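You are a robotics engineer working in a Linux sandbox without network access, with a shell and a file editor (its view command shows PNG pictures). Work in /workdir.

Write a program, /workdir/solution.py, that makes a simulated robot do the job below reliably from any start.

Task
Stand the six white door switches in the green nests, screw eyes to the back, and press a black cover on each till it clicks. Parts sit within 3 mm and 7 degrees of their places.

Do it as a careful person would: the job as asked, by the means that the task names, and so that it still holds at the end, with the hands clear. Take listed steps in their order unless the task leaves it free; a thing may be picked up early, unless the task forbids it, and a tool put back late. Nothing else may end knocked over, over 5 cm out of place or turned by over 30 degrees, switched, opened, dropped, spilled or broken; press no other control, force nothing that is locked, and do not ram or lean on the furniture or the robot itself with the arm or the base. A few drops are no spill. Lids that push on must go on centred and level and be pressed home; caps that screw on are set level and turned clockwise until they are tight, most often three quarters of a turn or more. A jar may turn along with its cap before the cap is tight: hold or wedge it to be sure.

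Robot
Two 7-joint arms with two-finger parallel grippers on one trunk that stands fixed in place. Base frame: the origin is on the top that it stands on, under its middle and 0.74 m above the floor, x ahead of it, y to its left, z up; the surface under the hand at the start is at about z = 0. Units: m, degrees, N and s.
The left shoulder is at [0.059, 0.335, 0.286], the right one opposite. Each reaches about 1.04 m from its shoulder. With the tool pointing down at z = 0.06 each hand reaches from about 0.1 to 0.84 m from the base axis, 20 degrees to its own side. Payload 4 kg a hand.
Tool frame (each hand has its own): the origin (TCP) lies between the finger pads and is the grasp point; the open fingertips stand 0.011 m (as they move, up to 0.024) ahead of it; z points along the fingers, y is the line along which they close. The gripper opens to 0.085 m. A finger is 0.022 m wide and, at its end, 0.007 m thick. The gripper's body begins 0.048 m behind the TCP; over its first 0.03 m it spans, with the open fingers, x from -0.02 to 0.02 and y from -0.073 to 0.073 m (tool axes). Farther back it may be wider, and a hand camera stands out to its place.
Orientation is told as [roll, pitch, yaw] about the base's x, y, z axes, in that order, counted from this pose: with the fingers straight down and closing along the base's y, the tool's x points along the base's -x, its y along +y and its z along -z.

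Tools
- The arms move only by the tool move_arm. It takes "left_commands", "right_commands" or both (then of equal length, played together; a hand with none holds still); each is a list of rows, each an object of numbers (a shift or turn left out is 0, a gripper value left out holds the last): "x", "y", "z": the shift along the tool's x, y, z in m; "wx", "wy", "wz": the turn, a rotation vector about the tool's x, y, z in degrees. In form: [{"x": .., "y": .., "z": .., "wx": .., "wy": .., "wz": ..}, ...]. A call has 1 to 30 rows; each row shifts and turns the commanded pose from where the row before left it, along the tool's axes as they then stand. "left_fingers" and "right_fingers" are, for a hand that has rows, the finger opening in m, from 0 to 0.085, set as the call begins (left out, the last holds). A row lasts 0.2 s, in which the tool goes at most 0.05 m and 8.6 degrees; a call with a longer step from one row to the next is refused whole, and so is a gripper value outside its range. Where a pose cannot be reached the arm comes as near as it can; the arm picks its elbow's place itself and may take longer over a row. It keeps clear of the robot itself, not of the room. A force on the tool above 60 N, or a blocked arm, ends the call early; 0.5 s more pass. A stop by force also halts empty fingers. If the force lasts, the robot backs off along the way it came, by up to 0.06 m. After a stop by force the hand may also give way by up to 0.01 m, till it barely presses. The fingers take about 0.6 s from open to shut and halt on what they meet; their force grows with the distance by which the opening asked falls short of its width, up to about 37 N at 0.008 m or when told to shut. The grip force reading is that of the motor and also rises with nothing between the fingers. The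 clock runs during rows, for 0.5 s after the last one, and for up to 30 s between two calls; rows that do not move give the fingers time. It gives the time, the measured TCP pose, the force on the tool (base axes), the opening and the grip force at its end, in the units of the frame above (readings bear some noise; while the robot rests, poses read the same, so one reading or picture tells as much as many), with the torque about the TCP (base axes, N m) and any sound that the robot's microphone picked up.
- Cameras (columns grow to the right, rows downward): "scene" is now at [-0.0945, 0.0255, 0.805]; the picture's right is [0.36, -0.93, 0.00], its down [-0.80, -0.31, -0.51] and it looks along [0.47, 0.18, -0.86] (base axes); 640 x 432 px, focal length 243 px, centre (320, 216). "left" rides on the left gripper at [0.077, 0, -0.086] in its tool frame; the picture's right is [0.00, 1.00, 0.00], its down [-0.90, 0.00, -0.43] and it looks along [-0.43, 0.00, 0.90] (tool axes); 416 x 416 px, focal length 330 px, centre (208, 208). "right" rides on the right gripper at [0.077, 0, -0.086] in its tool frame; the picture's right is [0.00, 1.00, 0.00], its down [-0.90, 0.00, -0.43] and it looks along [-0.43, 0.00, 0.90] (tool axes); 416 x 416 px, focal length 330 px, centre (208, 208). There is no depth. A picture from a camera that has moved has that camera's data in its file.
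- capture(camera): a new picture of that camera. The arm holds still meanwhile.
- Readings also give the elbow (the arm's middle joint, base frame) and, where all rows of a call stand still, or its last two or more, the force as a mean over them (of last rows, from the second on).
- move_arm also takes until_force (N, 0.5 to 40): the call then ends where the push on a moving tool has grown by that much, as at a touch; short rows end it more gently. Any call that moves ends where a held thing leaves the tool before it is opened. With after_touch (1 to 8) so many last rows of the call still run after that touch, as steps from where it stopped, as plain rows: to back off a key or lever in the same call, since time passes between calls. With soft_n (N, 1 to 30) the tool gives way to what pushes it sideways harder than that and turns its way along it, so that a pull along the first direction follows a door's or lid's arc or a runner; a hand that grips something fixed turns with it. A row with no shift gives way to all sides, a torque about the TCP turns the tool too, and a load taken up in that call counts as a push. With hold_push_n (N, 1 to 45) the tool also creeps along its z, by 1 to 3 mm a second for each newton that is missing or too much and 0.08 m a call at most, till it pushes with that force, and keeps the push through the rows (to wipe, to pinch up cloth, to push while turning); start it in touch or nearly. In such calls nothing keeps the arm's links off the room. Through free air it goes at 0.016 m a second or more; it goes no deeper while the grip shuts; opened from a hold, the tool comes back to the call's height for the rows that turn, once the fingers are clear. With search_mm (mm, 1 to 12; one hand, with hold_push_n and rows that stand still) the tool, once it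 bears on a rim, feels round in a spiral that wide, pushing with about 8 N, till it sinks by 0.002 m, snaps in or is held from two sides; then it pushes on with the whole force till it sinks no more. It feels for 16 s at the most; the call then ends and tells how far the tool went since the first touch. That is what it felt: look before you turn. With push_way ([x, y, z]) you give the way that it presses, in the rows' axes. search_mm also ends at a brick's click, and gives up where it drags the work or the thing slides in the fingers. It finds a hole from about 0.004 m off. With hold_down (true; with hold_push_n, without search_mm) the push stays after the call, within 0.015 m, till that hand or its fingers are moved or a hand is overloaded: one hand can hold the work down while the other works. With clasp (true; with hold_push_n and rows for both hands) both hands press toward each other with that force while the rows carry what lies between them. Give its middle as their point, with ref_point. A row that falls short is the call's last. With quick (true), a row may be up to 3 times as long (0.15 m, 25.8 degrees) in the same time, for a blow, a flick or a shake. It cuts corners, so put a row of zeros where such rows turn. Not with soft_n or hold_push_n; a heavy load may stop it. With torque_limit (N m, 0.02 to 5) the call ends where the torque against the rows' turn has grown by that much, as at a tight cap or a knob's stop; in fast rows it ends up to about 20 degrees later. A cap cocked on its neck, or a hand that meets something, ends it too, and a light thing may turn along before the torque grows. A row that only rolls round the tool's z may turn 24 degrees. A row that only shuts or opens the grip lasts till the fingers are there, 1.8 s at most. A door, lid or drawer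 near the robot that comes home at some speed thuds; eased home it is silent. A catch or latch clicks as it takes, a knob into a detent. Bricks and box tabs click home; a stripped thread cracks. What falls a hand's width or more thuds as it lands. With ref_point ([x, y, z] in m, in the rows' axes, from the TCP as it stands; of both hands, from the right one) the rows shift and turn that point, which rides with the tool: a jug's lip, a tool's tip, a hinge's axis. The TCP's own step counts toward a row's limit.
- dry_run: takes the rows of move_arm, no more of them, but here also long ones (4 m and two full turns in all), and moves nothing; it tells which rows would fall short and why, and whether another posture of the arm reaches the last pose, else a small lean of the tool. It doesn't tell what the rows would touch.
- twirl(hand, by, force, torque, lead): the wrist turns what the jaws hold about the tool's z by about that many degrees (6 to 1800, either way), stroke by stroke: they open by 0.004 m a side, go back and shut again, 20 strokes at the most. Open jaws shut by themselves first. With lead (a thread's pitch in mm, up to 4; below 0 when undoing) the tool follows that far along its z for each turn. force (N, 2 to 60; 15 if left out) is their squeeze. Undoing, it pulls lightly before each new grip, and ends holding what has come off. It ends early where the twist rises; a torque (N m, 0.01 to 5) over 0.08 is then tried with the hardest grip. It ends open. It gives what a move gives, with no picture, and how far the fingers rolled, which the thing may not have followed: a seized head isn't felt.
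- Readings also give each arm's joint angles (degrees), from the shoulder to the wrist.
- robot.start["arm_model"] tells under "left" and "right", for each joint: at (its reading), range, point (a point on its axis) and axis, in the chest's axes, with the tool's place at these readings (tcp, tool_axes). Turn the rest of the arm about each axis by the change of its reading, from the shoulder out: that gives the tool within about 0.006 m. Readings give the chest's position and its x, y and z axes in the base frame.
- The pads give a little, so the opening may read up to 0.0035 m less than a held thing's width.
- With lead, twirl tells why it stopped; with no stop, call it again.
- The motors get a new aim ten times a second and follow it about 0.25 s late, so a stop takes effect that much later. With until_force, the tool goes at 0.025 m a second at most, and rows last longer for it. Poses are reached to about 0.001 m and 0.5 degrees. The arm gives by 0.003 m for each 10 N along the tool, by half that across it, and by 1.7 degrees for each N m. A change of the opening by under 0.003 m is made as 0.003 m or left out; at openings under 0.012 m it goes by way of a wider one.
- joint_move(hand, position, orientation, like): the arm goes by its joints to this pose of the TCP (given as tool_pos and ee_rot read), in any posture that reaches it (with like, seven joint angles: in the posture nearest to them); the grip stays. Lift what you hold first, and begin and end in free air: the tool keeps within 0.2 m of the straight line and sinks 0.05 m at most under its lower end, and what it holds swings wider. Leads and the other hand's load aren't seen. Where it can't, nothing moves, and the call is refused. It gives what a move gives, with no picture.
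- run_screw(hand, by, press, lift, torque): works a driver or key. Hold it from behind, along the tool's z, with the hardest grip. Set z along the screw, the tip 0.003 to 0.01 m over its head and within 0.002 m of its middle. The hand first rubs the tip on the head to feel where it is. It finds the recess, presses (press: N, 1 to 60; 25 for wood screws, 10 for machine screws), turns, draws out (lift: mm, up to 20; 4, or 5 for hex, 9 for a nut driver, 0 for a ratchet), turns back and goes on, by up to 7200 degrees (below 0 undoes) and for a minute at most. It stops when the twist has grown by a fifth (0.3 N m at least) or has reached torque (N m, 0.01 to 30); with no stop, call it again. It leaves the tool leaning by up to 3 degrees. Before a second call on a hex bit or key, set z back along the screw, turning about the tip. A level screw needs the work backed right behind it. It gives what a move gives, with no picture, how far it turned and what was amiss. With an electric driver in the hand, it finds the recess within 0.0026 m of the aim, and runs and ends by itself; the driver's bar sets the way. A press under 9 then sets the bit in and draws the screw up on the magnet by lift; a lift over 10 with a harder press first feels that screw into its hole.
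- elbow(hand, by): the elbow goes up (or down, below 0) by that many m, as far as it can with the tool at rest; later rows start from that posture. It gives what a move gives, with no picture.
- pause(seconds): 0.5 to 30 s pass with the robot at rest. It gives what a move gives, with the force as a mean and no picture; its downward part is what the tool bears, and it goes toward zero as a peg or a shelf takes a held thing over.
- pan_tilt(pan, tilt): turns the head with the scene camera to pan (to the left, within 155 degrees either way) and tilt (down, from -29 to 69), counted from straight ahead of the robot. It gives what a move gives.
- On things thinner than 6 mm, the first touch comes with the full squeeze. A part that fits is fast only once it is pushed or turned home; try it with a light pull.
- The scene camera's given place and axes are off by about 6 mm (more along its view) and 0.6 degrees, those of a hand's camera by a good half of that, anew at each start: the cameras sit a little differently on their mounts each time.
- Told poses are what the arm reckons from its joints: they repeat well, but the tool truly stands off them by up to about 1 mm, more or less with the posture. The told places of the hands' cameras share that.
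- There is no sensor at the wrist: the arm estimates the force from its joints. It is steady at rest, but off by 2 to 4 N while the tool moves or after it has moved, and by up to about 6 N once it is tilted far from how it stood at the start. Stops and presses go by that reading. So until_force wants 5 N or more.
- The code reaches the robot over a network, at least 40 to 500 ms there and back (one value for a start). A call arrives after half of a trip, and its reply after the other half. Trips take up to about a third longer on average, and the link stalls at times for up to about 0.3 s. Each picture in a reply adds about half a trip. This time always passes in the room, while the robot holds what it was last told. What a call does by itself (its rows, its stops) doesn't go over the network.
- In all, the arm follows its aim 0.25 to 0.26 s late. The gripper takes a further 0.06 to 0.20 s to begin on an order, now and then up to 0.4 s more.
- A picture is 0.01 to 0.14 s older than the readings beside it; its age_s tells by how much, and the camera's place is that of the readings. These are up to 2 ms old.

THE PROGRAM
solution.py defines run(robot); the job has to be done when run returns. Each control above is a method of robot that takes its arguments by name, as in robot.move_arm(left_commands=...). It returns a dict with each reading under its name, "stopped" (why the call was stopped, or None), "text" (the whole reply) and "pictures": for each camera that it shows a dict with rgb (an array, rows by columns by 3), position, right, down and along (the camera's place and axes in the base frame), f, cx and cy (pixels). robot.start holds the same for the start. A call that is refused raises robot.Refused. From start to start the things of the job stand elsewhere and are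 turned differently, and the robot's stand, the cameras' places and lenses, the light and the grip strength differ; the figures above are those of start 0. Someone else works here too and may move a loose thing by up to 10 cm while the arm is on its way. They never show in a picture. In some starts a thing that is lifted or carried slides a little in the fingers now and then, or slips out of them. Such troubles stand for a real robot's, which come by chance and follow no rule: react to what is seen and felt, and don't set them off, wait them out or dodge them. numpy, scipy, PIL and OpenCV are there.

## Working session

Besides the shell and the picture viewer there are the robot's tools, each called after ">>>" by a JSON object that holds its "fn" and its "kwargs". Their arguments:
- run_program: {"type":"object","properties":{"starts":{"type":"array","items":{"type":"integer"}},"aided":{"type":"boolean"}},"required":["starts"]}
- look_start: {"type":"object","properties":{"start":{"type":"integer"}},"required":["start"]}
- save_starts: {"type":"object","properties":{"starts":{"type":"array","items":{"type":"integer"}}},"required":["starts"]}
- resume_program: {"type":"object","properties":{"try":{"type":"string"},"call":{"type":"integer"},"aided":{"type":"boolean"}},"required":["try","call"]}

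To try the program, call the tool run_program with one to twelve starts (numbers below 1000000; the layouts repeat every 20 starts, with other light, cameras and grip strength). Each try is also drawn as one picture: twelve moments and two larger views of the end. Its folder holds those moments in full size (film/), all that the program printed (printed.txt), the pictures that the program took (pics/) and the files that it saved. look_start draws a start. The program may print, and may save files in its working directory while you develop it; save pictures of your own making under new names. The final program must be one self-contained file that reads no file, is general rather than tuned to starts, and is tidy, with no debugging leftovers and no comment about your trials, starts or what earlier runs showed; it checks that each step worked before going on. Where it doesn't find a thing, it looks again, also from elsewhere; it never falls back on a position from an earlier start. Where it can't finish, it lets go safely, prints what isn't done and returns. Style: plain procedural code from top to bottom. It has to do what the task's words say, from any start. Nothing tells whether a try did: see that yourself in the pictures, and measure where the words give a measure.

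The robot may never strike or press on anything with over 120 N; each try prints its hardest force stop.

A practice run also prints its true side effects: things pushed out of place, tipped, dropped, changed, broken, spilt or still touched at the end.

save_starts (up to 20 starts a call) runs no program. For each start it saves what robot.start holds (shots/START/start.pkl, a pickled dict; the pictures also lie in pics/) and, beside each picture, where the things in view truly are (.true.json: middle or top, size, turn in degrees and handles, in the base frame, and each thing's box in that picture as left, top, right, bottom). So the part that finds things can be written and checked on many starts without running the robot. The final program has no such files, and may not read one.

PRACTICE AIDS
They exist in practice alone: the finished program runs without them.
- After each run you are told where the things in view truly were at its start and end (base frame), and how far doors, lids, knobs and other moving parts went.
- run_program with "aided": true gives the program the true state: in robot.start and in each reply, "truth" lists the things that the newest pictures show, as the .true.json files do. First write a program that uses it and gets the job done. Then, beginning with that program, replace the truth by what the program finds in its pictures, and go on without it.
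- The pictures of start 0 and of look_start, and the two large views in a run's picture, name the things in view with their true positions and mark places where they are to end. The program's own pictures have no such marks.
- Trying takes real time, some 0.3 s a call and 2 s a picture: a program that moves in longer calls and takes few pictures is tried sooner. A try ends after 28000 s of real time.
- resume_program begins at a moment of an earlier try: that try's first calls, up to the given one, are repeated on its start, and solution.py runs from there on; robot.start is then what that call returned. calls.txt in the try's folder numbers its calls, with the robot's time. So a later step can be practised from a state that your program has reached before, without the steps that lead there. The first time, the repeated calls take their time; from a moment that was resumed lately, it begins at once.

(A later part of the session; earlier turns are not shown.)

```bash
cd /workdir; cat src/2_vision.py
```

```text
# ---------------------------------------------------------------- fitting shapes to pictures

def picture(shot, hand, tool, opening):
    """A picture with its brightness evened out, the pixels that aren't blue bench, and the edges by direction."""
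    rgb = cv2.GaussianBlur(shot["rgb"].astype(np.float32), (0, 0), 0.5)
    red, green, blue = np.moveaxis(cv2.GaussianBlur(rgb, (0, 0), 0.7), 2, 0)
    tint = (blue - red) / (blue + red + 10)
    bluish = (tint > 0.6 * np.percentile(tint, 95)) & (blue > green) & (blue > 0.6 * np.percentile(blue, 90))
    bench_tint, bench_blue = (np.median(tint[bluish]), np.median(blue[bluish])) if bluish.any() else (1.0, 255.0)
    other = np.maximum((0.8 - tint / bench_tint) / 0.4, (0.55 - blue / bench_blue) / 0.25)
    greens = green > 1.06 * np.maximum(red, blue) + 2
    rgb *= 200 / bench_blue
    soft = cv2.GaussianBlur(np.sqrt(rgb + 8), (0, 0), 0.6)
    lines = cv2.Canny(np.clip(soft * 12, 0, 255).astype(np.uint8), 18, 30, L2gradient=True) > 0
    return Record(hand=hand, tool=tool, opening=opening, camera=tool @ job.mount[hand], rgb=rgb, greens=greens,
                  other=(other > 0.5) | greens, edges=edge_maps(soft), lines=lines, size=np.array(blue.shape[::-1]),
                  focal=shot["f"], centre=np.array([shot["cx"], shot["cy"]]) - 0.5)


def edge_maps(soft):
    """How clearly each pixel lies on an edge, for eight directions of the edge's normal."""
    across, down = (cv2.Sobel(soft, cv2.CV_32F, *order, scale=1 / 8) for order in ((1, 0), (0, 1)))
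    slope = [length(across * math.cos(angle) + down * math.sin(angle)) for angle in np.arange(8) * math.pi / 8]
    return np.array([cv2.GaussianBlur(np.tanh(np.maximum(slope[i] - slope[i - 4], 0) / 0.5), (0, 0), 0.6) for i in range(8)])


def project(pic, points):
    """Pixels of points that are given in the camera's frame."""
    return points[..., :2] / np.maximum(points[..., 2:], 1) * pic.focal + pic.centre


def pixel_size(pic, place):
    return max(apply(inv(pic.camera), place)[2], 50) / pic.focal


def pixel_normals(pic, points, ways):
    along = unit(project(pic, points + 0.1 * ways) - project(pic, points))
    return np.stack([-along[..., 1], along[..., 0]], -1)


def on_level(pic, pixels, z):
    """Where the rays through pixels meet the height z."""
    flat = (np.asarray(pixels, float) - pic.centre) / pic.focal
    rays = np.concatenate([flat, np.ones_like(flat[..., :1])], -1) @ pic.camera[:3, :3].T
    return pic.camera[:3, 3] + rays * (z - pic.camera[2, 3]) / np.minimum(rays[..., 2:], -0.05)


def hidden(points, eye, shape):
    """Which points have a body of the shape between them and the eye."""
    behind = np.zeros(len(points), bool)
    for planes in shape.planes:
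        rate = (eye - points) @ planes[:, :3].T
        part = (planes[:, 3] - 0.1 - points @ planes[:, :3].T) / np.where(np.abs(rate) < 1e-9, 1e-9, rate)
        enter, leave = np.where(rate < 0, part, -np.inf).max(1), np.where(rate >= 0, part, np.inf).min(1)
        behind |= (enter < leave) & (leave > 0) & (enter < 1)
    return behind


def visible(pic, shape, pose, blockers):
    """The indices of the shape's edge points that the picture shows. A blocker is a shape and its pose."""
    eye = apply(inv(pose), pic.camera[:3, 3])
    sight = unit(eye - shape.points)
    first, second = ((sight * normal).sum(1) for normal in shape.normals)
    crease = (shape.normals[0] * shape.normals[1]).sum(1) < 0.8
    pixels = project(pic, apply(inv(pic.camera) @ pose, shape.points))
    index = np.flatnonzero(((first * second < 0) | crease & (np.maximum(first, second) > 0))
                           & (np.abs((sight * shape.ways).sum(1)) < 0.97)
                           & (pixels > 4).all(1) & (pixels < pic.size - 5).all(1))
    for other, place in [(shape, pose)] + blockers:
        index = index[~hidden(apply(inv(place) @ pose, shape.points[index]), apply(inv(place), pic.camera[:3, 3]), other)]
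    return index


def edge_score(pic, points, ways):
    """How well edge points in the camera's frame lie on edges of the picture, from 0 to 1."""
    normals = pixel_normals(pic, points, ways)
    direction = np.rint(np.arctan2(normals[..., 1], normals[..., 0]) * 8 / math.pi).astype(int) % 8
    pixels = np.clip(np.rint(project(pic, points)), 0, pic.size - 1).astype(int)
    return pic.edges[direction, pixels[..., 1], pixels[..., 0]].sum(-1) / max(points.shape[-2], 30)


def find_edges(pic, points, ways, reach):
    """For each point, the nearest clear edge within reach pixels along its normal: place, normal and weight."""
    pixels, normals = project(pic, points), pixel_normals(pic, points, ways)
    offsets = np.arange(-reach - 1.5, reach + 1.51, 0.5)
    profile = 0
    for aside in (-1, 0, 1):
        grid = ((pixels + aside * normals[:, ::-1] * (1, -1))[:, None] + offsets[:, None] * normals[:, None]).astype(np.float32)
        profile = profile + cv2.remap(pic.rgb, grid[..., 0], grid[..., 1], cv2.INTER_CUBIC, borderMode=cv2.BORDER_REPLICATE) / 3
    slope, offsets = length(profile[:, 3:] - profile[:, :-3]), (offsets[3:] + offsets[:-3]) / 2
    inner = slope[:, 1:-1]
    worth = np.sqrt(inner) * np.exp(-(offsets[1:-1] / reach) ** 2) * (inner >= slope[:, :-2]) * (inner > slope[:, 2:])
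    best = worth.argmax(1) + 1
    before, peak, after = (slope[np.arange(len(best)), best + k] for k in (-1, 0, 1))
    weights = np.clip((peak - 4) / 14, 0, 1) * (worth.max(1) > 0)
    offset = offsets[best] + np.clip(0.25 * (before - after) / np.minimum(before - 2 * peak + after, -1e-6), -0.5, 0.5)
    return pixels + offset[:, None] * normals, normals, weights


def refine(pics, shape, pose, pivot, spread, blockers, start=(0,) * 6, reaches=(4, 3, 2, 1.5)):
    """Pull a shape onto the edges of the pictures; gives its pose and its edge score.

    It shifts and turns in the pivot's frame, where spread says how uncertain the given pose is.
    """
    step, local, prior = np.array(start, float), inv(pivot) @ pose, np.diag(1 / np.square(spread))
    views = []
    for pic in pics:
        index = visible(pic, shape, pivot @ nudge(step) @ local, blockers(pic))
        if len(index) > 20:
            views.append((pic, inv(pic.camera) @ pivot, apply(local, shape.points[index]), shape.ways[index] @ local[:3, :3].T))

    def in_camera(to_camera, points, ways):
        whole = to_camera @ nudge(step)
        return apply(whole, points), ways @ whole[:3, :3].T

    for reach in reaches:
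        found = [find_edges(view[0], *in_camera(*view[1:]), reach) for view in views]
        for _ in range(3):
            normal_matrix, pull = prior.copy(), -prior @ step
            for (pic, to_camera, points, ways), (pixels, normals, weights) in zip(views, found):
                seen = in_camera(to_camera, points, ways)[0]
                miss = ((project(pic, seen) - pixels) * normals).sum(1)
                by_shift = np.c_[normals, -(normals * seen[:, :2]).sum(1) / seen[:, 2]] * pic.focal / seen[:, 2:]
                by_shift = by_shift @ to_camera[:3, :3]
                slopes = np.c_[by_shift, np.radians(np.cross(points @ nudge(step)[:3, :3].T, by_shift))]
                weighted = slopes.T * (0.7 * weights / (1 + (miss / (0.3 * reach)) ** 2) ** 2)
                normal_matrix, pull = normal_matrix + weighted @ slopes, pull - weighted @ miss
            step += np.linalg.solve(normal_matrix, pull)
    scores = []
    for pic, *edges in views:
        points, ways = in_camera(*edges)
        pixels, _, weights = find_edges(pic, points, ways, 2)
        scores.append((np.sqrt(weights) * np.exp(-(length(pixels - project(pic, points)) / 0.9) ** 2)).mean())
    return pivot @ nudge(step) @ local, float(np.mean(scores)) if scores else 0.0


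def search(pics, shape, pose, pivot, spread, blockers, grid, tries=3):
    """Like refine, but from the best of a grid of steps, which gives the values for each of the six freedoms."""
    steps, local = np.array(list(product(*grid)), float), inv(pivot) @ pose
    turns = Rotation.from_rotvec(steps[:, 3:], degrees=True).as_matrix().transpose(0, 2, 1)
    scores = np.zeros(len(steps))
    for pic in pics:
        index = visible(pic, shape, pose, blockers(pic))
        index = index[::len(index) // 100 + 1]
        to_camera = inv(pic.camera) @ pivot
        points = apply(to_camera, apply(local, shape.points[index]) @ turns + steps[:, None, :3])
        scores += edge_score(pic, points, shape.ways[index] @ local[:3, :3].T @ turns @ to_camera[:3, :3].T)
    fits = [refine(pics, shape, pose, pivot, spread, blockers)]
    for _ in range(tries):
        best = steps[scores.argmax()]
        fits.append(refine(pics, shape, pose, pivot, spread, blockers, best, (3, 2, 2, 1.5)))
        scores[length((steps - best) / spread) < 0.6] = 0
    return max(fits, key=lambda fit: fit[1])


def span(half, step):
    return np.arange(-half, half + 0.01, step)


def silhouette(pic, things, grow=0, corner=(0, 0), size=None):
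    """The pixels that things cover, each a shape and its pose, in the whole picture or in a window of it."""
    mask = np.zeros(tuple(pic.size if size is None else size)[::-1], np.uint8)
    for shape, pose in things:
        to_camera = inv(pic.camera) @ pose
        for corners in shape.corners:
            pixels = np.clip(project(pic, apply(to_camera, corners)) - corner, -2e4, 2e4)
            cv2.fillConvexPoly(mask, cv2.convexHull(np.rint(pixels * 8).astype(np.int32)), 1, shift=3)
    return grown(mask, grow)


def grown(mask, by):
    return cv2.dilate(mask.astype(np.uint8), disc(by)) > 0


def disc(radius):
    return cv2.getStructuringElement(cv2.MORPH_ELLIPSE, (2 * radius + 1,) * 2)


# ---------------------------------------------------------------- the map of the bench

CELL = 2.0
MAP_CORNER = np.array([-300.0, -900.0])
MAP_SIZE = (900, 600)
TALLEST = 280.0


def cells(points):
    """Column and row in the map; columns run along x."""
    return np.clip((points[..., :2] - MAP_CORNER) / CELL, 0, np.array(MAP_SIZE[::-1]) - 1).astype(np.int32)


def map_warp(pic, z):
    """The homography from the picture to the map, for things at the height z."""
    box = np.array([[0, 0], [1, 0], [1, 1], [0, 1]]) * 100.0 + pic.centre - 50
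    places = (on_level(pic, box, z)[:, :2] - MAP_CORNER) / CELL - 0.5
    return cv2.getPerspectiveTransform(box.astype(np.float32), places.astype(np.float32))


def from_above(pic, mask, z=0.0):
    return cv2.warpPerspective(mask.astype(np.float32), map_warp(pic, z), MAP_SIZE[::-1])


def clutter_pixels(pic):
    """Where the picture shows things that have nothing to do with the job."""
    clutter = job.clutter.astype(np.uint8)
    return np.any([cv2.warpPerspective(clutter, inv(map_warp(pic, z)), tuple(pic.size)) for z in (0, 15, 30)], 0)


def large_regions(mask, area):
    _, labels, stats, _ = cv2.connectedComponentsWithStats(mask.astype(np.uint8))
    return mask & (stats[:, cv2.CC_STAT_AREA] > area)[labels]


def height_map(without=(), margin=1):
    """How high things stand on the bench. Large unknown regions count as boards that rise towards the back."""
    taken = cv2.morphologyEx((~job.free).astype(np.uint8), cv2.MORPH_OPEN, disc(2)) > 0
    bench = np.flatnonzero(job.free.sum(0) > 100)
    if len(bench):
        taken[:, :bench[0] + 5] = False  # open air before the bench's front edge
    large = large_regions(taken, 6000 / CELL ** 2)
    column = np.arange(MAP_SIZE[1])
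    depth = (column - np.maximum.accumulate(np.where(large, -MAP_SIZE[1], column), axis=1)) * CELL
    heights = cv2.dilate(np.where(large, np.minimum(15 + 2.75 * depth, TALLEST), 30 * taken).astype(np.float32), disc(2))
    bodies = [apply(pose, corners) for shape, pose in fixed_things(without) + loose_things(without) for corners in shape.corners]
    bodies += [at_height(arc(*shoulder[:2], 50), 400) for shoulder in SHOULDER.values()] + [at_height(arc(0, 0, 40), 800)]
    known = np.zeros(MAP_SIZE, np.float32)
    for body in sorted(bodies, key=lambda body: body[:, 2].max()):
        cv2.fillConvexPoly(known, cv2.convexHull(cells(body)), float(body[:, 2].max()))
    return np.maximum(heights, cv2.dilate(known, disc(margin)))


def room(heights, points, pose):
    """The least height of the tool's points over what is below them."""
    placed = apply(pose, points)
    column, row = cells(placed).T
    return (placed[:, 2] - heights[row, column]).min()


# ---------------------------------------------------------------- finding things

SURE, LIKELY, FAINT = 0.55, 0.42, 0.25  # scores of a loose part's fit


def except_for(parts, without):
    return [part for part in parts if not any(part is other for other in without)]


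def fixed_things(without=()):
    if job.fixture is None:
        return []
    return [(FIXTURE, job.fixture)] + [(part.kind.shape, job.fixture @ part.pose) for part in except_for(sum(job.fitted, []), without)]


def loose_things(without=()):
    return [(part.kind.shape, part.pose) for part in except_for(job.loose, without)]


def hand_things(pic):
    held = [(job.held.kind.shape, pic.tool @ job.held.pose)] if job.held else []
    return [(fingers_shape(round(pic.opening)), pic.tool)] + held


def calibrate(pics):
    """Find where a camera truly sits on its hand, from the pads in pictures at different openings."""
    hand, mounts = pics[0].hand, []
    for pic in pics:
        pic.camera = MOUNT
        pose, score = search([pic], pads_shape(pic.opening), np.eye(4), MOUNT, (3, 3, 6, 0.35, 0.35, 0.35), lambda _: [],
                             (span(8, 0.5), span(8, 0.5), span(15, 1.5), [0], [0], [0]))
        mounts.append((gap(MOUNT, inv(pose) @ MOUNT), score))
        note("calibrate", hand, pic.opening, mounts[-1][0].round(2), round(score, 2))  #D
    if min(score for _, score in mounts) > 0.4 and length(np.ptp([step[:3] for step, _ in mounts], axis=0)) < 1.5:
        job.mount[hand] = MOUNT @ nudge(np.mean([step for step, _ in mounts], 0))
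        job.calibrated.add(hand)


def find_fixture(pics):
    """Find the pattern of the six green nests, then fit the fixture's shape there."""
    best = (0.35, None, None)
    for pic in pics:
        greens = from_above(pic, pic.greens, 22)
        for yaw in span(40, 5):
            pattern = np.zeros((131, 131), np.float32)
            for outline, value in [(at_height(PLATE, 0), -1)] + [(apply(nest, at_height(rect(-19, 31, 13), 0)), 1) for nest in NESTS]:
                cv2.fillConvexPoly(pattern, np.rint((outline @ turn(z=yaw).T)[:, :2] / CELL + 65).astype(np.int32), value)
            pattern /= np.where(pattern > 0, (pattern > 0).sum(), (pattern < 0).sum())
            _, score, _, corner = cv2.minMaxLoc(cv2.matchTemplate(greens, pattern, cv2.TM_CCORR))
            if score > best[0]:
                best = (score, pic, frame((*(MAP_CORNER + (np.array(corner) + 65.5) * CELL), 0), turn(z=yaw)))
    score, pic, pose = best
    note("nest pattern", round(score, 2), pose)  #D
    if pic:
        pose, score = search([pic], FIXTURE, pose, pose, (6, 6, 0.5, 0.05, 0.05, 4), hand_things,
                             (span(9, 1.5), span(9, 1.5), [0], [0], [0], span(4, 1)))
        note("fixture", round(score, 2), pose)  #D
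        job.fixture = pose if score > 0.3 else None


def refit_fixture(pic):
    """Bring the fixture's pose into line with this picture; says whether it was seen."""
    blockers = hand_things(pic) + fixed_things()[1:]
    pose, score = search([pic], FIXTURE, job.fixture, job.fixture, (3, 3, 1.5, 0.15, 0.15, 1), lambda _: blockers,
                         (span(6, 0.5), span(6, 0.5), span(3, 1.5), [0], [0], span(1, 0.5)), tries=2)
    note("  refit fixture", round(score, 2), pose)  #D
    show(pic, FIXTURE, pose, blockers)  #D
    if score > 0.45:
        job.fixture = pose
    return score > 0.45


def middle(part):
    return apply(part.pose, part.kind.middle)


def resting(kind, axes, place, floor=0.0):
    """The pose of a part that lies on the floor with its middle over a place."""
    origin = np.asarray(place[:2]) - (axes @ kind.middle)[:2]
    return frame((*origin, floor - (kind.shape.hull @ axes[2]).min()), axes)


def settled(kind, pose):
    """The nearest pose in which a part rests on the bench."""
    up = max((rest[2] for rest in kind.rests), key=lambda up: up @ pose[2, :3])
    return resting(kind, (pose @ nudge(np.r_[0, 0, 0, swing(up, pose[2, :3])]))[:3, :3], apply(pose, kind.middle))


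def in_front(pic):
    """What may hide a loose part."""
    return hand_things(pic) + (fixed_things() if pic.stray else [])


def explained(pic, shape, pose, region):
    """The share of the picture's lines in a region that lie on edges of the shape."""
    points = apply(inv(pic.camera) @ pose, shape.points[visible(pic, shape, pose, in_front(pic))])
    lines = np.argwhere(pic.lines & region)[:, ::-1]
    if len(points) == 0 or len(lines) == 0:
        return 0.0
    return float((KDTree(project(pic, points)).query(lines)[0] < math.hypot(1.1, 0.5 * pic.focal / points[0, 2])).mean())


def coverage(pic, part):
    """How well a part fills a patch of the picture's evidence and explains the lines in it, from 0 to 1."""
    mask, margin = silhouette(pic, [(part.kind.shape, part.pose)]), round(2 / pixel_size(pic, middle(part)))
    inside, around = pic.evidence[mask], pic.evidence[grown(mask, 2 * margin + 2) & ~grown(mask, margin)]
    in_view = np.count_nonzero(inside) > 0.6 * max(len(inside), 30) and not (mask[[0, -1]].any() or mask[:, [0, -1]].any())
    if not (in_view and part.kind.shade[0] < np.median(pic.rgb[mask, 0]) < part.kind.shade[1]):
        return 0.0
    filled, spilt = (inside > 0).sum() / np.count_nonzero(inside), (around > 0).mean()
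    part.detail += [(round(explained(pic, part.kind.shape, part.pose, grown(mask, 3) & (pic.evidence != 0)), 2), round(float(filled), 2), round(float(spilt), 2))]  #D
    return filled * (1 - spilt) * explained(pic, part.kind.shape, part.pose, grown(mask, 3) & (pic.evidence != 0))


def fit_loose(pics, kind, pose):
    """Fit a loose part. In a single picture it is taken to rest on the bench; in several it is a stray, free in all ways."""
    stray = len(pics) > 1
    if stray:
        spread, grid = (4, 4, 4, 12, 12, 12), [span(2, 2)] * 3 + [span(12, 6)] * 3
    else:
        spread, grid = (4, 4, 0.7, 1, 1, 8), (span(5, 1), span(5, 1), [0], [0], [0], span(9, 3))
    pose, edges = search(pics, kind.shape, pose, frame(apply(pose, kind.middle)), spread, in_front, grid, tries=1)
    part = Record(kind=kind, pose=pose, seen=pics[0], stray=stray)
    part.detail = [round(edges, 2)]  #D
    part.score = math.sqrt(edges) * np.mean([coverage(pic, part) for pic in pics])
    part.detail += [round(apply(pose, kind.shape.hull)[:, 2].min(), 1)]  #D
    part.pose = pose if stray else settled(kind, pose)
    return part


def overlap(pic, kind, pose, shifts):
    """For each shift of a part, the evidence that it covers in the picture, in square mm."""
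    place = apply(pose, kind.middle)
    size, centre = pixel_size(pic, place), np.rint(project(pic, apply(inv(pic.camera), place)))
    offsets = np.rint(project(pic, apply(inv(pic.camera), place + shifts)) - centre).astype(int)
    half, play = math.ceil(36 / size), np.abs(offsets).max()
    window = cv2.getRectSubPix(pic.evidence, (2 * int(half + play) + 1,) * 2, tuple(centre))
    mask = silhouette(pic, [(kind.shape, pose)], 0, centre - half, (2 * half + 1,) * 2)
    return cv2.matchTemplate(window, mask.astype(np.float32), cv2.TM_CCORR)[offsets[:, 1] + play, offsets[:, 0] + play] * size ** 2


def recognise(pics, guesses, rise, tries):
    """The part that best explains the evidence. A guess is a kind and a rough pose; rise says how unsure its height is."""
    shifts, ranked = np.array(list(product(span(14, 1.5), span(14, 1.5), span(rise, 2)))), []
    for kind, pose in guesses:
        scores = sum(overlap(pic, kind, pose, shifts) for pic in pics)
        ranked.append((scores.max(), kind, frame(shifts[scores.argmax()]) @ pose))
    ranked.sort(key=lambda guess: -guess[0])
    return max((fit_loose(pics, kind, pose) for _, kind, pose in ranked[:tries]), key=lambda part: part.score)


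def patches(pic, z):
    """The patches of evidence that have about the size of a part, each as its place at the height z and its pixels."""
    solid_evidence = cv2.morphologyEx((pic.evidence > 0).astype(np.uint8), cv2.MORPH_OPEN, disc(2))
    count, labels, stats, _ = cv2.connectedComponentsWithStats(solid_evidence)
    for label in range(1, count):
        corner, extent, area = stats[label, :2], stats[label, 2:4], stats[label, 4]
        place = on_level(pic, corner + extent / 2, z)
        size, whole = pixel_size(pic, place), (corner > 0).all() and (corner + extent < pic.size).all()
        if whole and 250 < area * size ** 2 < 3500 and extent.max() * size < 120 and size < 1.6:
            yield place, labels == label


def weigh_pixels(pic, stray=None):
    """Mark each pixel as evidence: 1 for a thing, -1 for background, and 0 for what is hidden or already known.

    The fixture counts as known, unless a stray part of some kind is sought: that shows by being lighter or darker than the plate.
    """
    things, known, fixture = pic.other, silhouette(pic, hand_things(pic), 4), silhouette(pic, fixed_things(), 2)
    known |= things & clutter_pixels(pic) & ~silhouette(pic, loose_things(), 4)
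    if stray:
        shade = pic.rgb[..., 0] / np.median(np.r_[pic.rgb[fixture & ~pic.greens & ~known, 0], [110] * 100])
        things = things & ~pic.greens & (shade > np.where(fixture, 1.25, 0.6) if stray is SWITCH else shade < np.where(fixture, 0.62, 1))
        fitted = [(shape, pose) for shape, pose in fixed_things() if shape is stray.shape]
        loose = loose_things(without=[part for part in job.loose if part.score < SURE])
        known |= silhouette(pic, fitted + loose + [(BRIGHT_SPOTS, job.fixture)] * (stray is SWITCH), 2)
    else:
        known |= fixture
    pic.stray, pic.evidence = stray, np.where(known, 0, np.where(grown(things & ~known, 1), 1, -1)).astype(np.float32)


def take_stock(pic, strict=False):
    """Bring the list of loose parts and the map into line with a picture. If strict, only sure parts the usual way up count."""
    weigh_pixels(pic)
    job.free |= from_above(pic, (pic.evidence != 0) & ~pic.other | silhouette(pic, fixed_things(), 3)) > 0.5
    doubtful = []
    for part in list(job.loose):
        again = fit_loose([pic], part.kind, settled(part.kind, part.pose))
        inside = pic.evidence[silhouette(pic, [(part.kind.shape, part.pose)])]
        if again.score > SURE:
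            accept(again)
        elif len(inside) > 100 and (inside < 0).mean() > 0.6:
            job.loose = except_for(job.loose, [part])
            note("  gone", part.kind.name, part.pose)  #D
        elif not part.stray:
            doubtful.append(again)
    unknown = list(patches(pic, 8))
    for place, _ in unknown:
        guesses = [(kind, resting(kind, turn(z=yaw) @ rest, place)) for kind in (SWITCH, COVER)
                   for rest in (kind.rests[:1] if strict else kind.rests) for yaw in range(0, 360, 15)]
        doubtful.append(recognise([pic], guesses, rise=0, tries=12))
        if doubtful[-1].score <= LIKELY: note("  unknown", doubtful[-1].kind.name, round(doubtful[-1].score, 2), doubtful[-1].detail, doubtful[-1].pose)  #D
    for part in sorted(doubtful, key=lambda part: -part.score):
        if part.score > (SURE if strict else FAINT):
            accept(part)
    for _, patch in unknown:
        if not (silhouette(pic, loose_things()) & patch).any() and pic.evidence[grown(patch, 2)].all():
            job.free &= from_above(pic, patch) < 0.5


def accept(part):
    """List a part that has been seen. A doubtful fit doesn't replace a better one that says otherwise; a faint one can only confirm."""
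    pic, rivals = part.seen, [other for other in job.loose if length(middle(other) - middle(part)) < 16]
    for other in rivals:
        alike = other.kind is part.kind and close(other.pose, part.pose, 10, 15)
        if other.seen is pic or not alike and part.score < min(SURE, other.score):
            return
        part.score = max(part.score, alike * other.score)
    if part.score < LIKELY:
        return
    note("  see", part.kind.name, round(part.score, 2), part.detail, part.pose)  #D
    show(pic, part.kind.shape, part.pose, hand_things(pic))  #D
    job.loose = except_for(job.loose, rivals) + [part]
    mask = silhouette(pic, [(part.kind.shape, part.pose)], 2)
    job.free |= from_above(pic, grown(mask, 2)) > 0.5
    pic.evidence[mask] = 0


def find_stray(pics, kind, place):
    """The best fit of a part that lies any way up near a place, in pictures taken from several sides."""
    for pic in pics:
        weigh_pixels(pic, kind)
    turns = Rotation.random(1500, random_state=0).as_matrix()
    return recognise(pics, [(kind, frame(place - axes @ kind.middle, axes)) for axes in turns], rise=16, tries=30)


def find_in_hand(pic):
    """The pose of the held part in the tool frame, or None. It counts as having slid only if the picture clearly says so."""
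    part = job.held
    pivot, blockers = pic.tool @ frame((0, 0, fingertip(part.grasp.width) - 4)), [(pads_shape(round(pic.opening, 1)), pic.tool)]
    (near, near_score), (far, far_score) = (
        search([pic], part.kind.shape, pic.tool @ part.pose, pivot, (mm, 0.3, mm, 0.5, degrees, 0.5), lambda _: blockers, grid)
        for mm, degrees, grid in ((0.4, 0.5, (span(1, 0.5), [0], span(1, 0.5), [0], [0], [0])),
                                  (3, 5, (span(12, 1), [0], span(12, 1), [0], span(36, 3), [0]))))
    note("  in hand", *[(round(s, 2), gap(pivot, p @ inv(pic.tool @ part.pose) @ pivot).round(1)) for p, s in ((near, near_score), (far, far_score))], "SLID" * (far_score > near_score + 0.1))  #D
    if far_score > near_score + 0.1:
        near, part.pose = far, inv(pic.tool) @ far
    show(pic, part.kind.shape, near, blockers)  #D
    return inv(pic.tool) @ near if max(near_score, far_score) > 0.42 else None


def seat_pose(kind, nest):
    return job.fixture @ NESTS[nest] @ kind.seat


def nest_level(pic, nest):
    """How many parts a nest holds, going by its colour: green when empty, white for a switch and black for a cover."""
    top = silhouette(pic, [(NEST_TOP, job.fixture @ NESTS[nest])])
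    top &= ~silhouette(pic, hand_things(pic) + loose_things(), 2)
    if top.sum() < 60:
        return None
    note("  level", nest, round(pic.greens[top].mean(), 2), round(np.median(pic.rgb[top, 0])), top.sum())  #D
    return 0 if pic.greens[top].mean() > 0.3 else 1 if np.median(pic.rgb[top, 0]) > 120 else 2


def find_in_nest(pic, kind, nest):
    """The part, with its pose on the fixture, if the picture shows it seated in this nest."""
    seat = seat_pose(kind, nest)
    blockers = hand_things(pic) + fixed_things(without=job.fitted[nest])
    pose, score = refine([pic], kind.shape, seat, seat @ frame(kind.middle), (1.5, 1.5, 1.5, 3, 3, 3), lambda _: blockers,
                         reaches=(5, 3, 2, 1.5))
    note("  in nest", kind.name, nest, round(score, 2), gap(seat, pose).round(2))  #D
    show(pic, kind.shape, pose, blockers)  #D
    seated = score > 0.55 and close(seat, pose, 2.8, 5) and nest_level(pic, nest) == kind.level
    return Record(kind=kind, pose=inv(job.fixture) @ pose) if seated else None
```

```bash
cd /workdir; cat src/3_moves.py
```

```text
# ---------------------------------------------------------------- moving

def tool_pose(hand):
    return frame(np.array(job.reading[hand + "_tool_pos"]) * 1000, turn(*job.reading[hand + "_ee_rot"]) @ DOWN)


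def grip_width(hand):
    return job.reading[hand + "_grip_width"] * 1000


def rows(start, path):
    steps = [gap(a, b) * (0.001, 0.001, 0.001, 1, 1, 1) for a, b in zip([start] + path, path)]
    return [dict(zip(("x", "y", "z", "wx", "wy", "wz"), map(float, step))) for step in steps]


def move(hand, path, **options):
    """Play a list of poses; says whether it ran to its end."""
    for i in range(0, len(path), 30):
        part = path[i:i + 30]
        job.reading = job.robot.move_arm(**{hand + "_commands": rows(job.aim[hand], part)}, **options)
        job.heard += str(job.reading.get("heard", ""))
        note("    move", hand, len(part), options, part[-1], "err", (tool_pose(hand) - part[-1])[:3, 3].round(1), round(length(gap(part[-1], tool_pose(hand))[3:]), 1), "F", job.reading[hand + "_contact_force"], "w", round(grip_width(hand), 1), job.reading["stopped"], job.reading.get("heard", ""), quiet=not (job.reading["stopped"] or job.reading.get("heard") or not close(part[-1], tool_pose(hand), 1.5, 1)))  #D
        job.aim[hand] = tool_pose(hand) if job.reading["stopped"] else part[-1]
        if job.reading["stopped"]:
            return False
    return True


def line(start, end, stride=40.0):
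    step = gap(start, end)
    count = max(1, math.ceil(length(step[:3]) / stride), math.ceil(length(step[3:]) / 8))
    return [start @ nudge(step * (i + 1) / count) for i in range(count)]


def arrive(hand, path):
    """Follow a path through free air to its very end. The aim is kept in step with the readings."""
    goal = path[-1]
    for _ in range(3):
        if not move(hand, path + [goal]):
            return False
        miss = gap(goal, tool_pose(hand))
        if close(goal, tool_pose(hand), 1.5, 1):
            job.aim[hand] = goal @ nudge(0.3 * miss)
            return True
        job.aim[hand] = tool_pose(hand)
        if length(miss[:3]) > 25 or length(job.reading[hand + "_contact_force"]) > 10:
            break
        path = line(job.aim[hand], goal)
    return False


def go_straight(hand, goal):
    return arrive(hand, line(job.aim[hand], goal))


def feel_to(hand, goal, force=8, stride=5):
    """Go straight to a pose, but stop at a touch; says whether there was none."""
    return move(hand, line(job.aim[hand], goal, stride), until_force=force)


def set_fingers(hand, opening):
    if opening == 0 or abs(grip_width(hand) - opening) > 2:
        move(hand, [job.aim[hand]], **{hand + "_fingers": opening / 1000})


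def polar(hand, pose):
    """The wrist's distance and bearing from the shoulder, the TCP's height, the tool's lean, and its roll from that bearing.

    The wrist can't roll through the bearing itself, so paths are made in these terms, with the roll between 0 and 360.
    """
    x, y, _ = apply(pose, WRIST) - SHOULDER[hand]
    lean = swing(-UP, pose[:3, 2])
    upright = nudge(np.r_[0, 0, 0, -lean])[:3, :3] @ pose[:3, :3] @ DOWN
    bearing = math.degrees(math.atan2(y, x))
    roll = (math.degrees(math.atan2(upright[1, 0], upright[0, 0])) - bearing) % 360
    return np.array([math.hypot(x, y), bearing, pose[2, 3], lean[0], lean[1], roll])


def from_polar(hand, values):
    distance, bearing, z, lean_x, lean_y, roll = values
    axes = nudge(np.array([0, 0, 0, lean_x, lean_y, 0]))[:3, :3] @ turn(z=bearing + roll) @ DOWN
    place = SHOULDER[hand] + turn(z=bearing)[:, 0] * distance - axes @ WRIST
    return frame((place[0], place[1], z), axes)


def stretch(hand, pose):
    return length(apply(pose, WRIST) - SHOULDER[hand])


def in_reach(hand, pose):
    values = polar(hand, pose)
    return 255 < stretch(hand, pose) < 715 and values[0] > 170 and 12 < values[5] < 348


def sweep(hand, start, end, timing):
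    """Poses between two sets of polar values. Timing gives for each value the part of the way over which it changes."""
    def pose_at(share):
        return from_polar(hand, start + (end - start) * [np.interp(share, part, (0, 1)) for part in timing])

    shares = np.linspace(0, 1, 21)
    poses = [pose_at(share) for share in shares]
    steps = np.array([gap(a, b) for a, b in zip(poses, poses[1:])])
    effort = np.r_[0, np.cumsum(np.maximum(length(steps[:, :3]) / 36, length(steps[:, 3:]) / 7) + 1e-6)]
    return [pose_at(share) for share in np.interp(np.linspace(0, effort[-1], math.ceil(effort[-1]) + 1), effort, shares)]


def routes(hand, start, goal, points, heights):
    """Clear ways to a pose, the lowest and plainest first: each goes up, across and down."""
    first, last = polar(hand, start), polar(hand, goal)
    if start is job.aim[hand]:
        joints = job.reading[hand + "_joint angles"]
        first[5] += 360 * round((180 - SIDE[hand] * (joints[4] + joints[6]) - first[5]) / 360)
    farthest = max(730, stretch(hand, start) + 1)
    even, early, late = (0, 1), (0, 0.5), (0.5, 1)
    levels = [0] + [level for level in (100, 120, 145, 180, 240, 330) if level > min(start[2, 3], goal[2, 3])]
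    for level, (out, around), turning in product(levels, ((even, even), (early, late), (late, early)), (even, early, late)):
        first[2], last[2] = max(start[2, 3], level), max(goal[2, 3], level)
        across = sweep(hand, first, last, (out, around, out, turning, turning, turning))
        if (all(stretch(hand, pose) < farthest for pose in across)
                and all(room(heights, points, pose) > 10 for a, b in zip(across, across[1:]) for pose in line(a, b, 15))):
            legs = [(start, across[0]), None, (across[-1], goal)]
            yield [line(*leg) if leg else across[1:] for leg in legs if not (leg and close(*leg, 0.01, 0.01))]


def rehearse(hand, legs):
    """Ask the robot whether it can follow these legs."""
    stride = math.ceil(sum(map(len, legs)) / (30 - len(legs)))
    path = [pose for leg in legs for pose in leg[::-stride][::-1]]
    try:
        answer = job.robot.dry_run(**{hand + "_commands": rows(job.aim[hand], path)})
    except job.robot.Refused:
        return False
    if hand + " hand would fall short" in answer: note("    dry run", hand, len(path), str(answer[hand + " hand would fall short"])[:200])  #D
    return hand + " hand would fall short" not in answer


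def carried_points(opening, kind=None, pose=None):
    points = hand_points(round(opening))
    return np.r_[points, apply(pose, kind.shape.hull)] if kind else points


def travel(hand, goal):
    """Take a hand, with what it holds, over everything on the bench to a pose."""
    held = (job.held.kind, job.held.pose) if job.held else ()
    for legs in islice(routes(hand, job.aim[hand], goal, carried_points(grip_width(hand), *held), height_map()), 6):
        if rehearse(hand, legs):
            job.parked.discard(hand)
            return all(arrive(hand, leg) for leg in legs)
    return False


def park(hand):
    """Hold an arm up at its own side. There is a wall on the right, so that arm points straight ahead."""
    for distance, z, roll in product((380, 300), (340, 200), (180, polar(hand, job.aim[hand])[5])):
        if hand not in job.parked and travel(hand, from_polar(hand, (distance, PARKING[hand], z, 0, 0, roll))):
            job.parked.add(hand)
    if hand not in job.parked: note("park failed", hand)  #D


def make_way_for(hand):
    park("left" if hand == "right" else "right")


def unfold_wrist(hand):
    """Bring back a wrist that has bent over backwards. With the hand almost in line with the forearm, that is a short way."""
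    make_way_for(hand)
    if not any(travel(hand, from_polar(hand, (330, -45 * SIDE[hand], 340, 0, 0, roll))) for roll in (90, 270)):
        return
    start = job.aim[hand]
    wrist = frame(apply(start, WRIST))
    lift = swing(-UP, wrist[:3, 3] - np.array(job.reading[hand + "_elbow"]) * 1000)
    path = [wrist @ nudge(np.r_[0, 0, 0, lift * share]) @ inv(wrist) @ start for share in np.linspace(0, 0.88, 14)]
    if rehearse(hand, [path]) and arrive(hand, path):
        joints = job.reading[hand + "_joint angles"]
        note("UNFOLD", hand, joints)  #D
        with suppress(job.robot.Refused):
            job.reading = job.robot.joint_move(hand=hand, position=job.reading[hand + "_tool_pos"], orientation=job.reading[hand + "_ee_rot"],
                                               like=[*joints[:4], 0, 10, (joints[4] + joints[6] + 180) % 360 - 180])
        job.aim[hand] = tool_pose(hand)
        note("UNFOLD", hand, job.reading[hand + "_joint angles"], gap(path[-1], job.aim[hand]).round(1))  #D
        arrive(hand, path[-2::-1])
    note("UNFOLD", hand, job.reading[hand + "_joint angles"])  #D


def capture(hand):
    shot = job.robot.capture(camera=hand)["pictures"][hand]
    axes = Rotation.from_matrix(np.c_[shot["right"], shot["down"], shot["along"]]).as_matrix() @ MOUNT[:3, :3].T
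    return picture(shot, hand, frame(tool_pose(hand)[:3, 3], axes), grip_width(hand))


def view(target, distance, variant=0, hands=tuple(SIDE)):
    """Take a picture of a place on the bench from about straight above, with an empty hand. Variants look from other sides."""
    heights, options = height_map(), []
    for hand, yaw, lean in product(hands, range(0, 360, 30), (25, 10, -5)):
        axes = turn(y=lean, z=yaw) @ DOWN
        pose = frame(np.array([*target[:2], 0]) - axes @ apply(MOUNT, (0, 0, distance)), axes)
        if in_reach(hand, pose) and room(heights, hand_points(OPEN), pose) > 10:
            values, now = polar(hand, pose), polar(hand, job.aim[hand])
            cost = abs(lean - (10 if variant else 25)) * 15 + abs(values[0] - 450) * 0.5 + 100 * (hand in job.parked)
            options.append((cost + abs(abs(values[5] - now[5]) - (120 if variant else 0)) * 0.6, hand, pose))
    for _, hand, pose in sorted(options, key=lambda option: option[0])[:10]:
        make_way_for(hand)
        if travel(hand, pose):
            if hand not in job.calibrated:
                set_fingers(hand, 40)
                narrow = capture(hand)
                set_fingers(hand, OPEN)
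                calibrate([narrow, capture(hand)])
            set_fingers(hand, OPEN)
            return capture(hand)
    note("no view of", target)  #D
    return None
```

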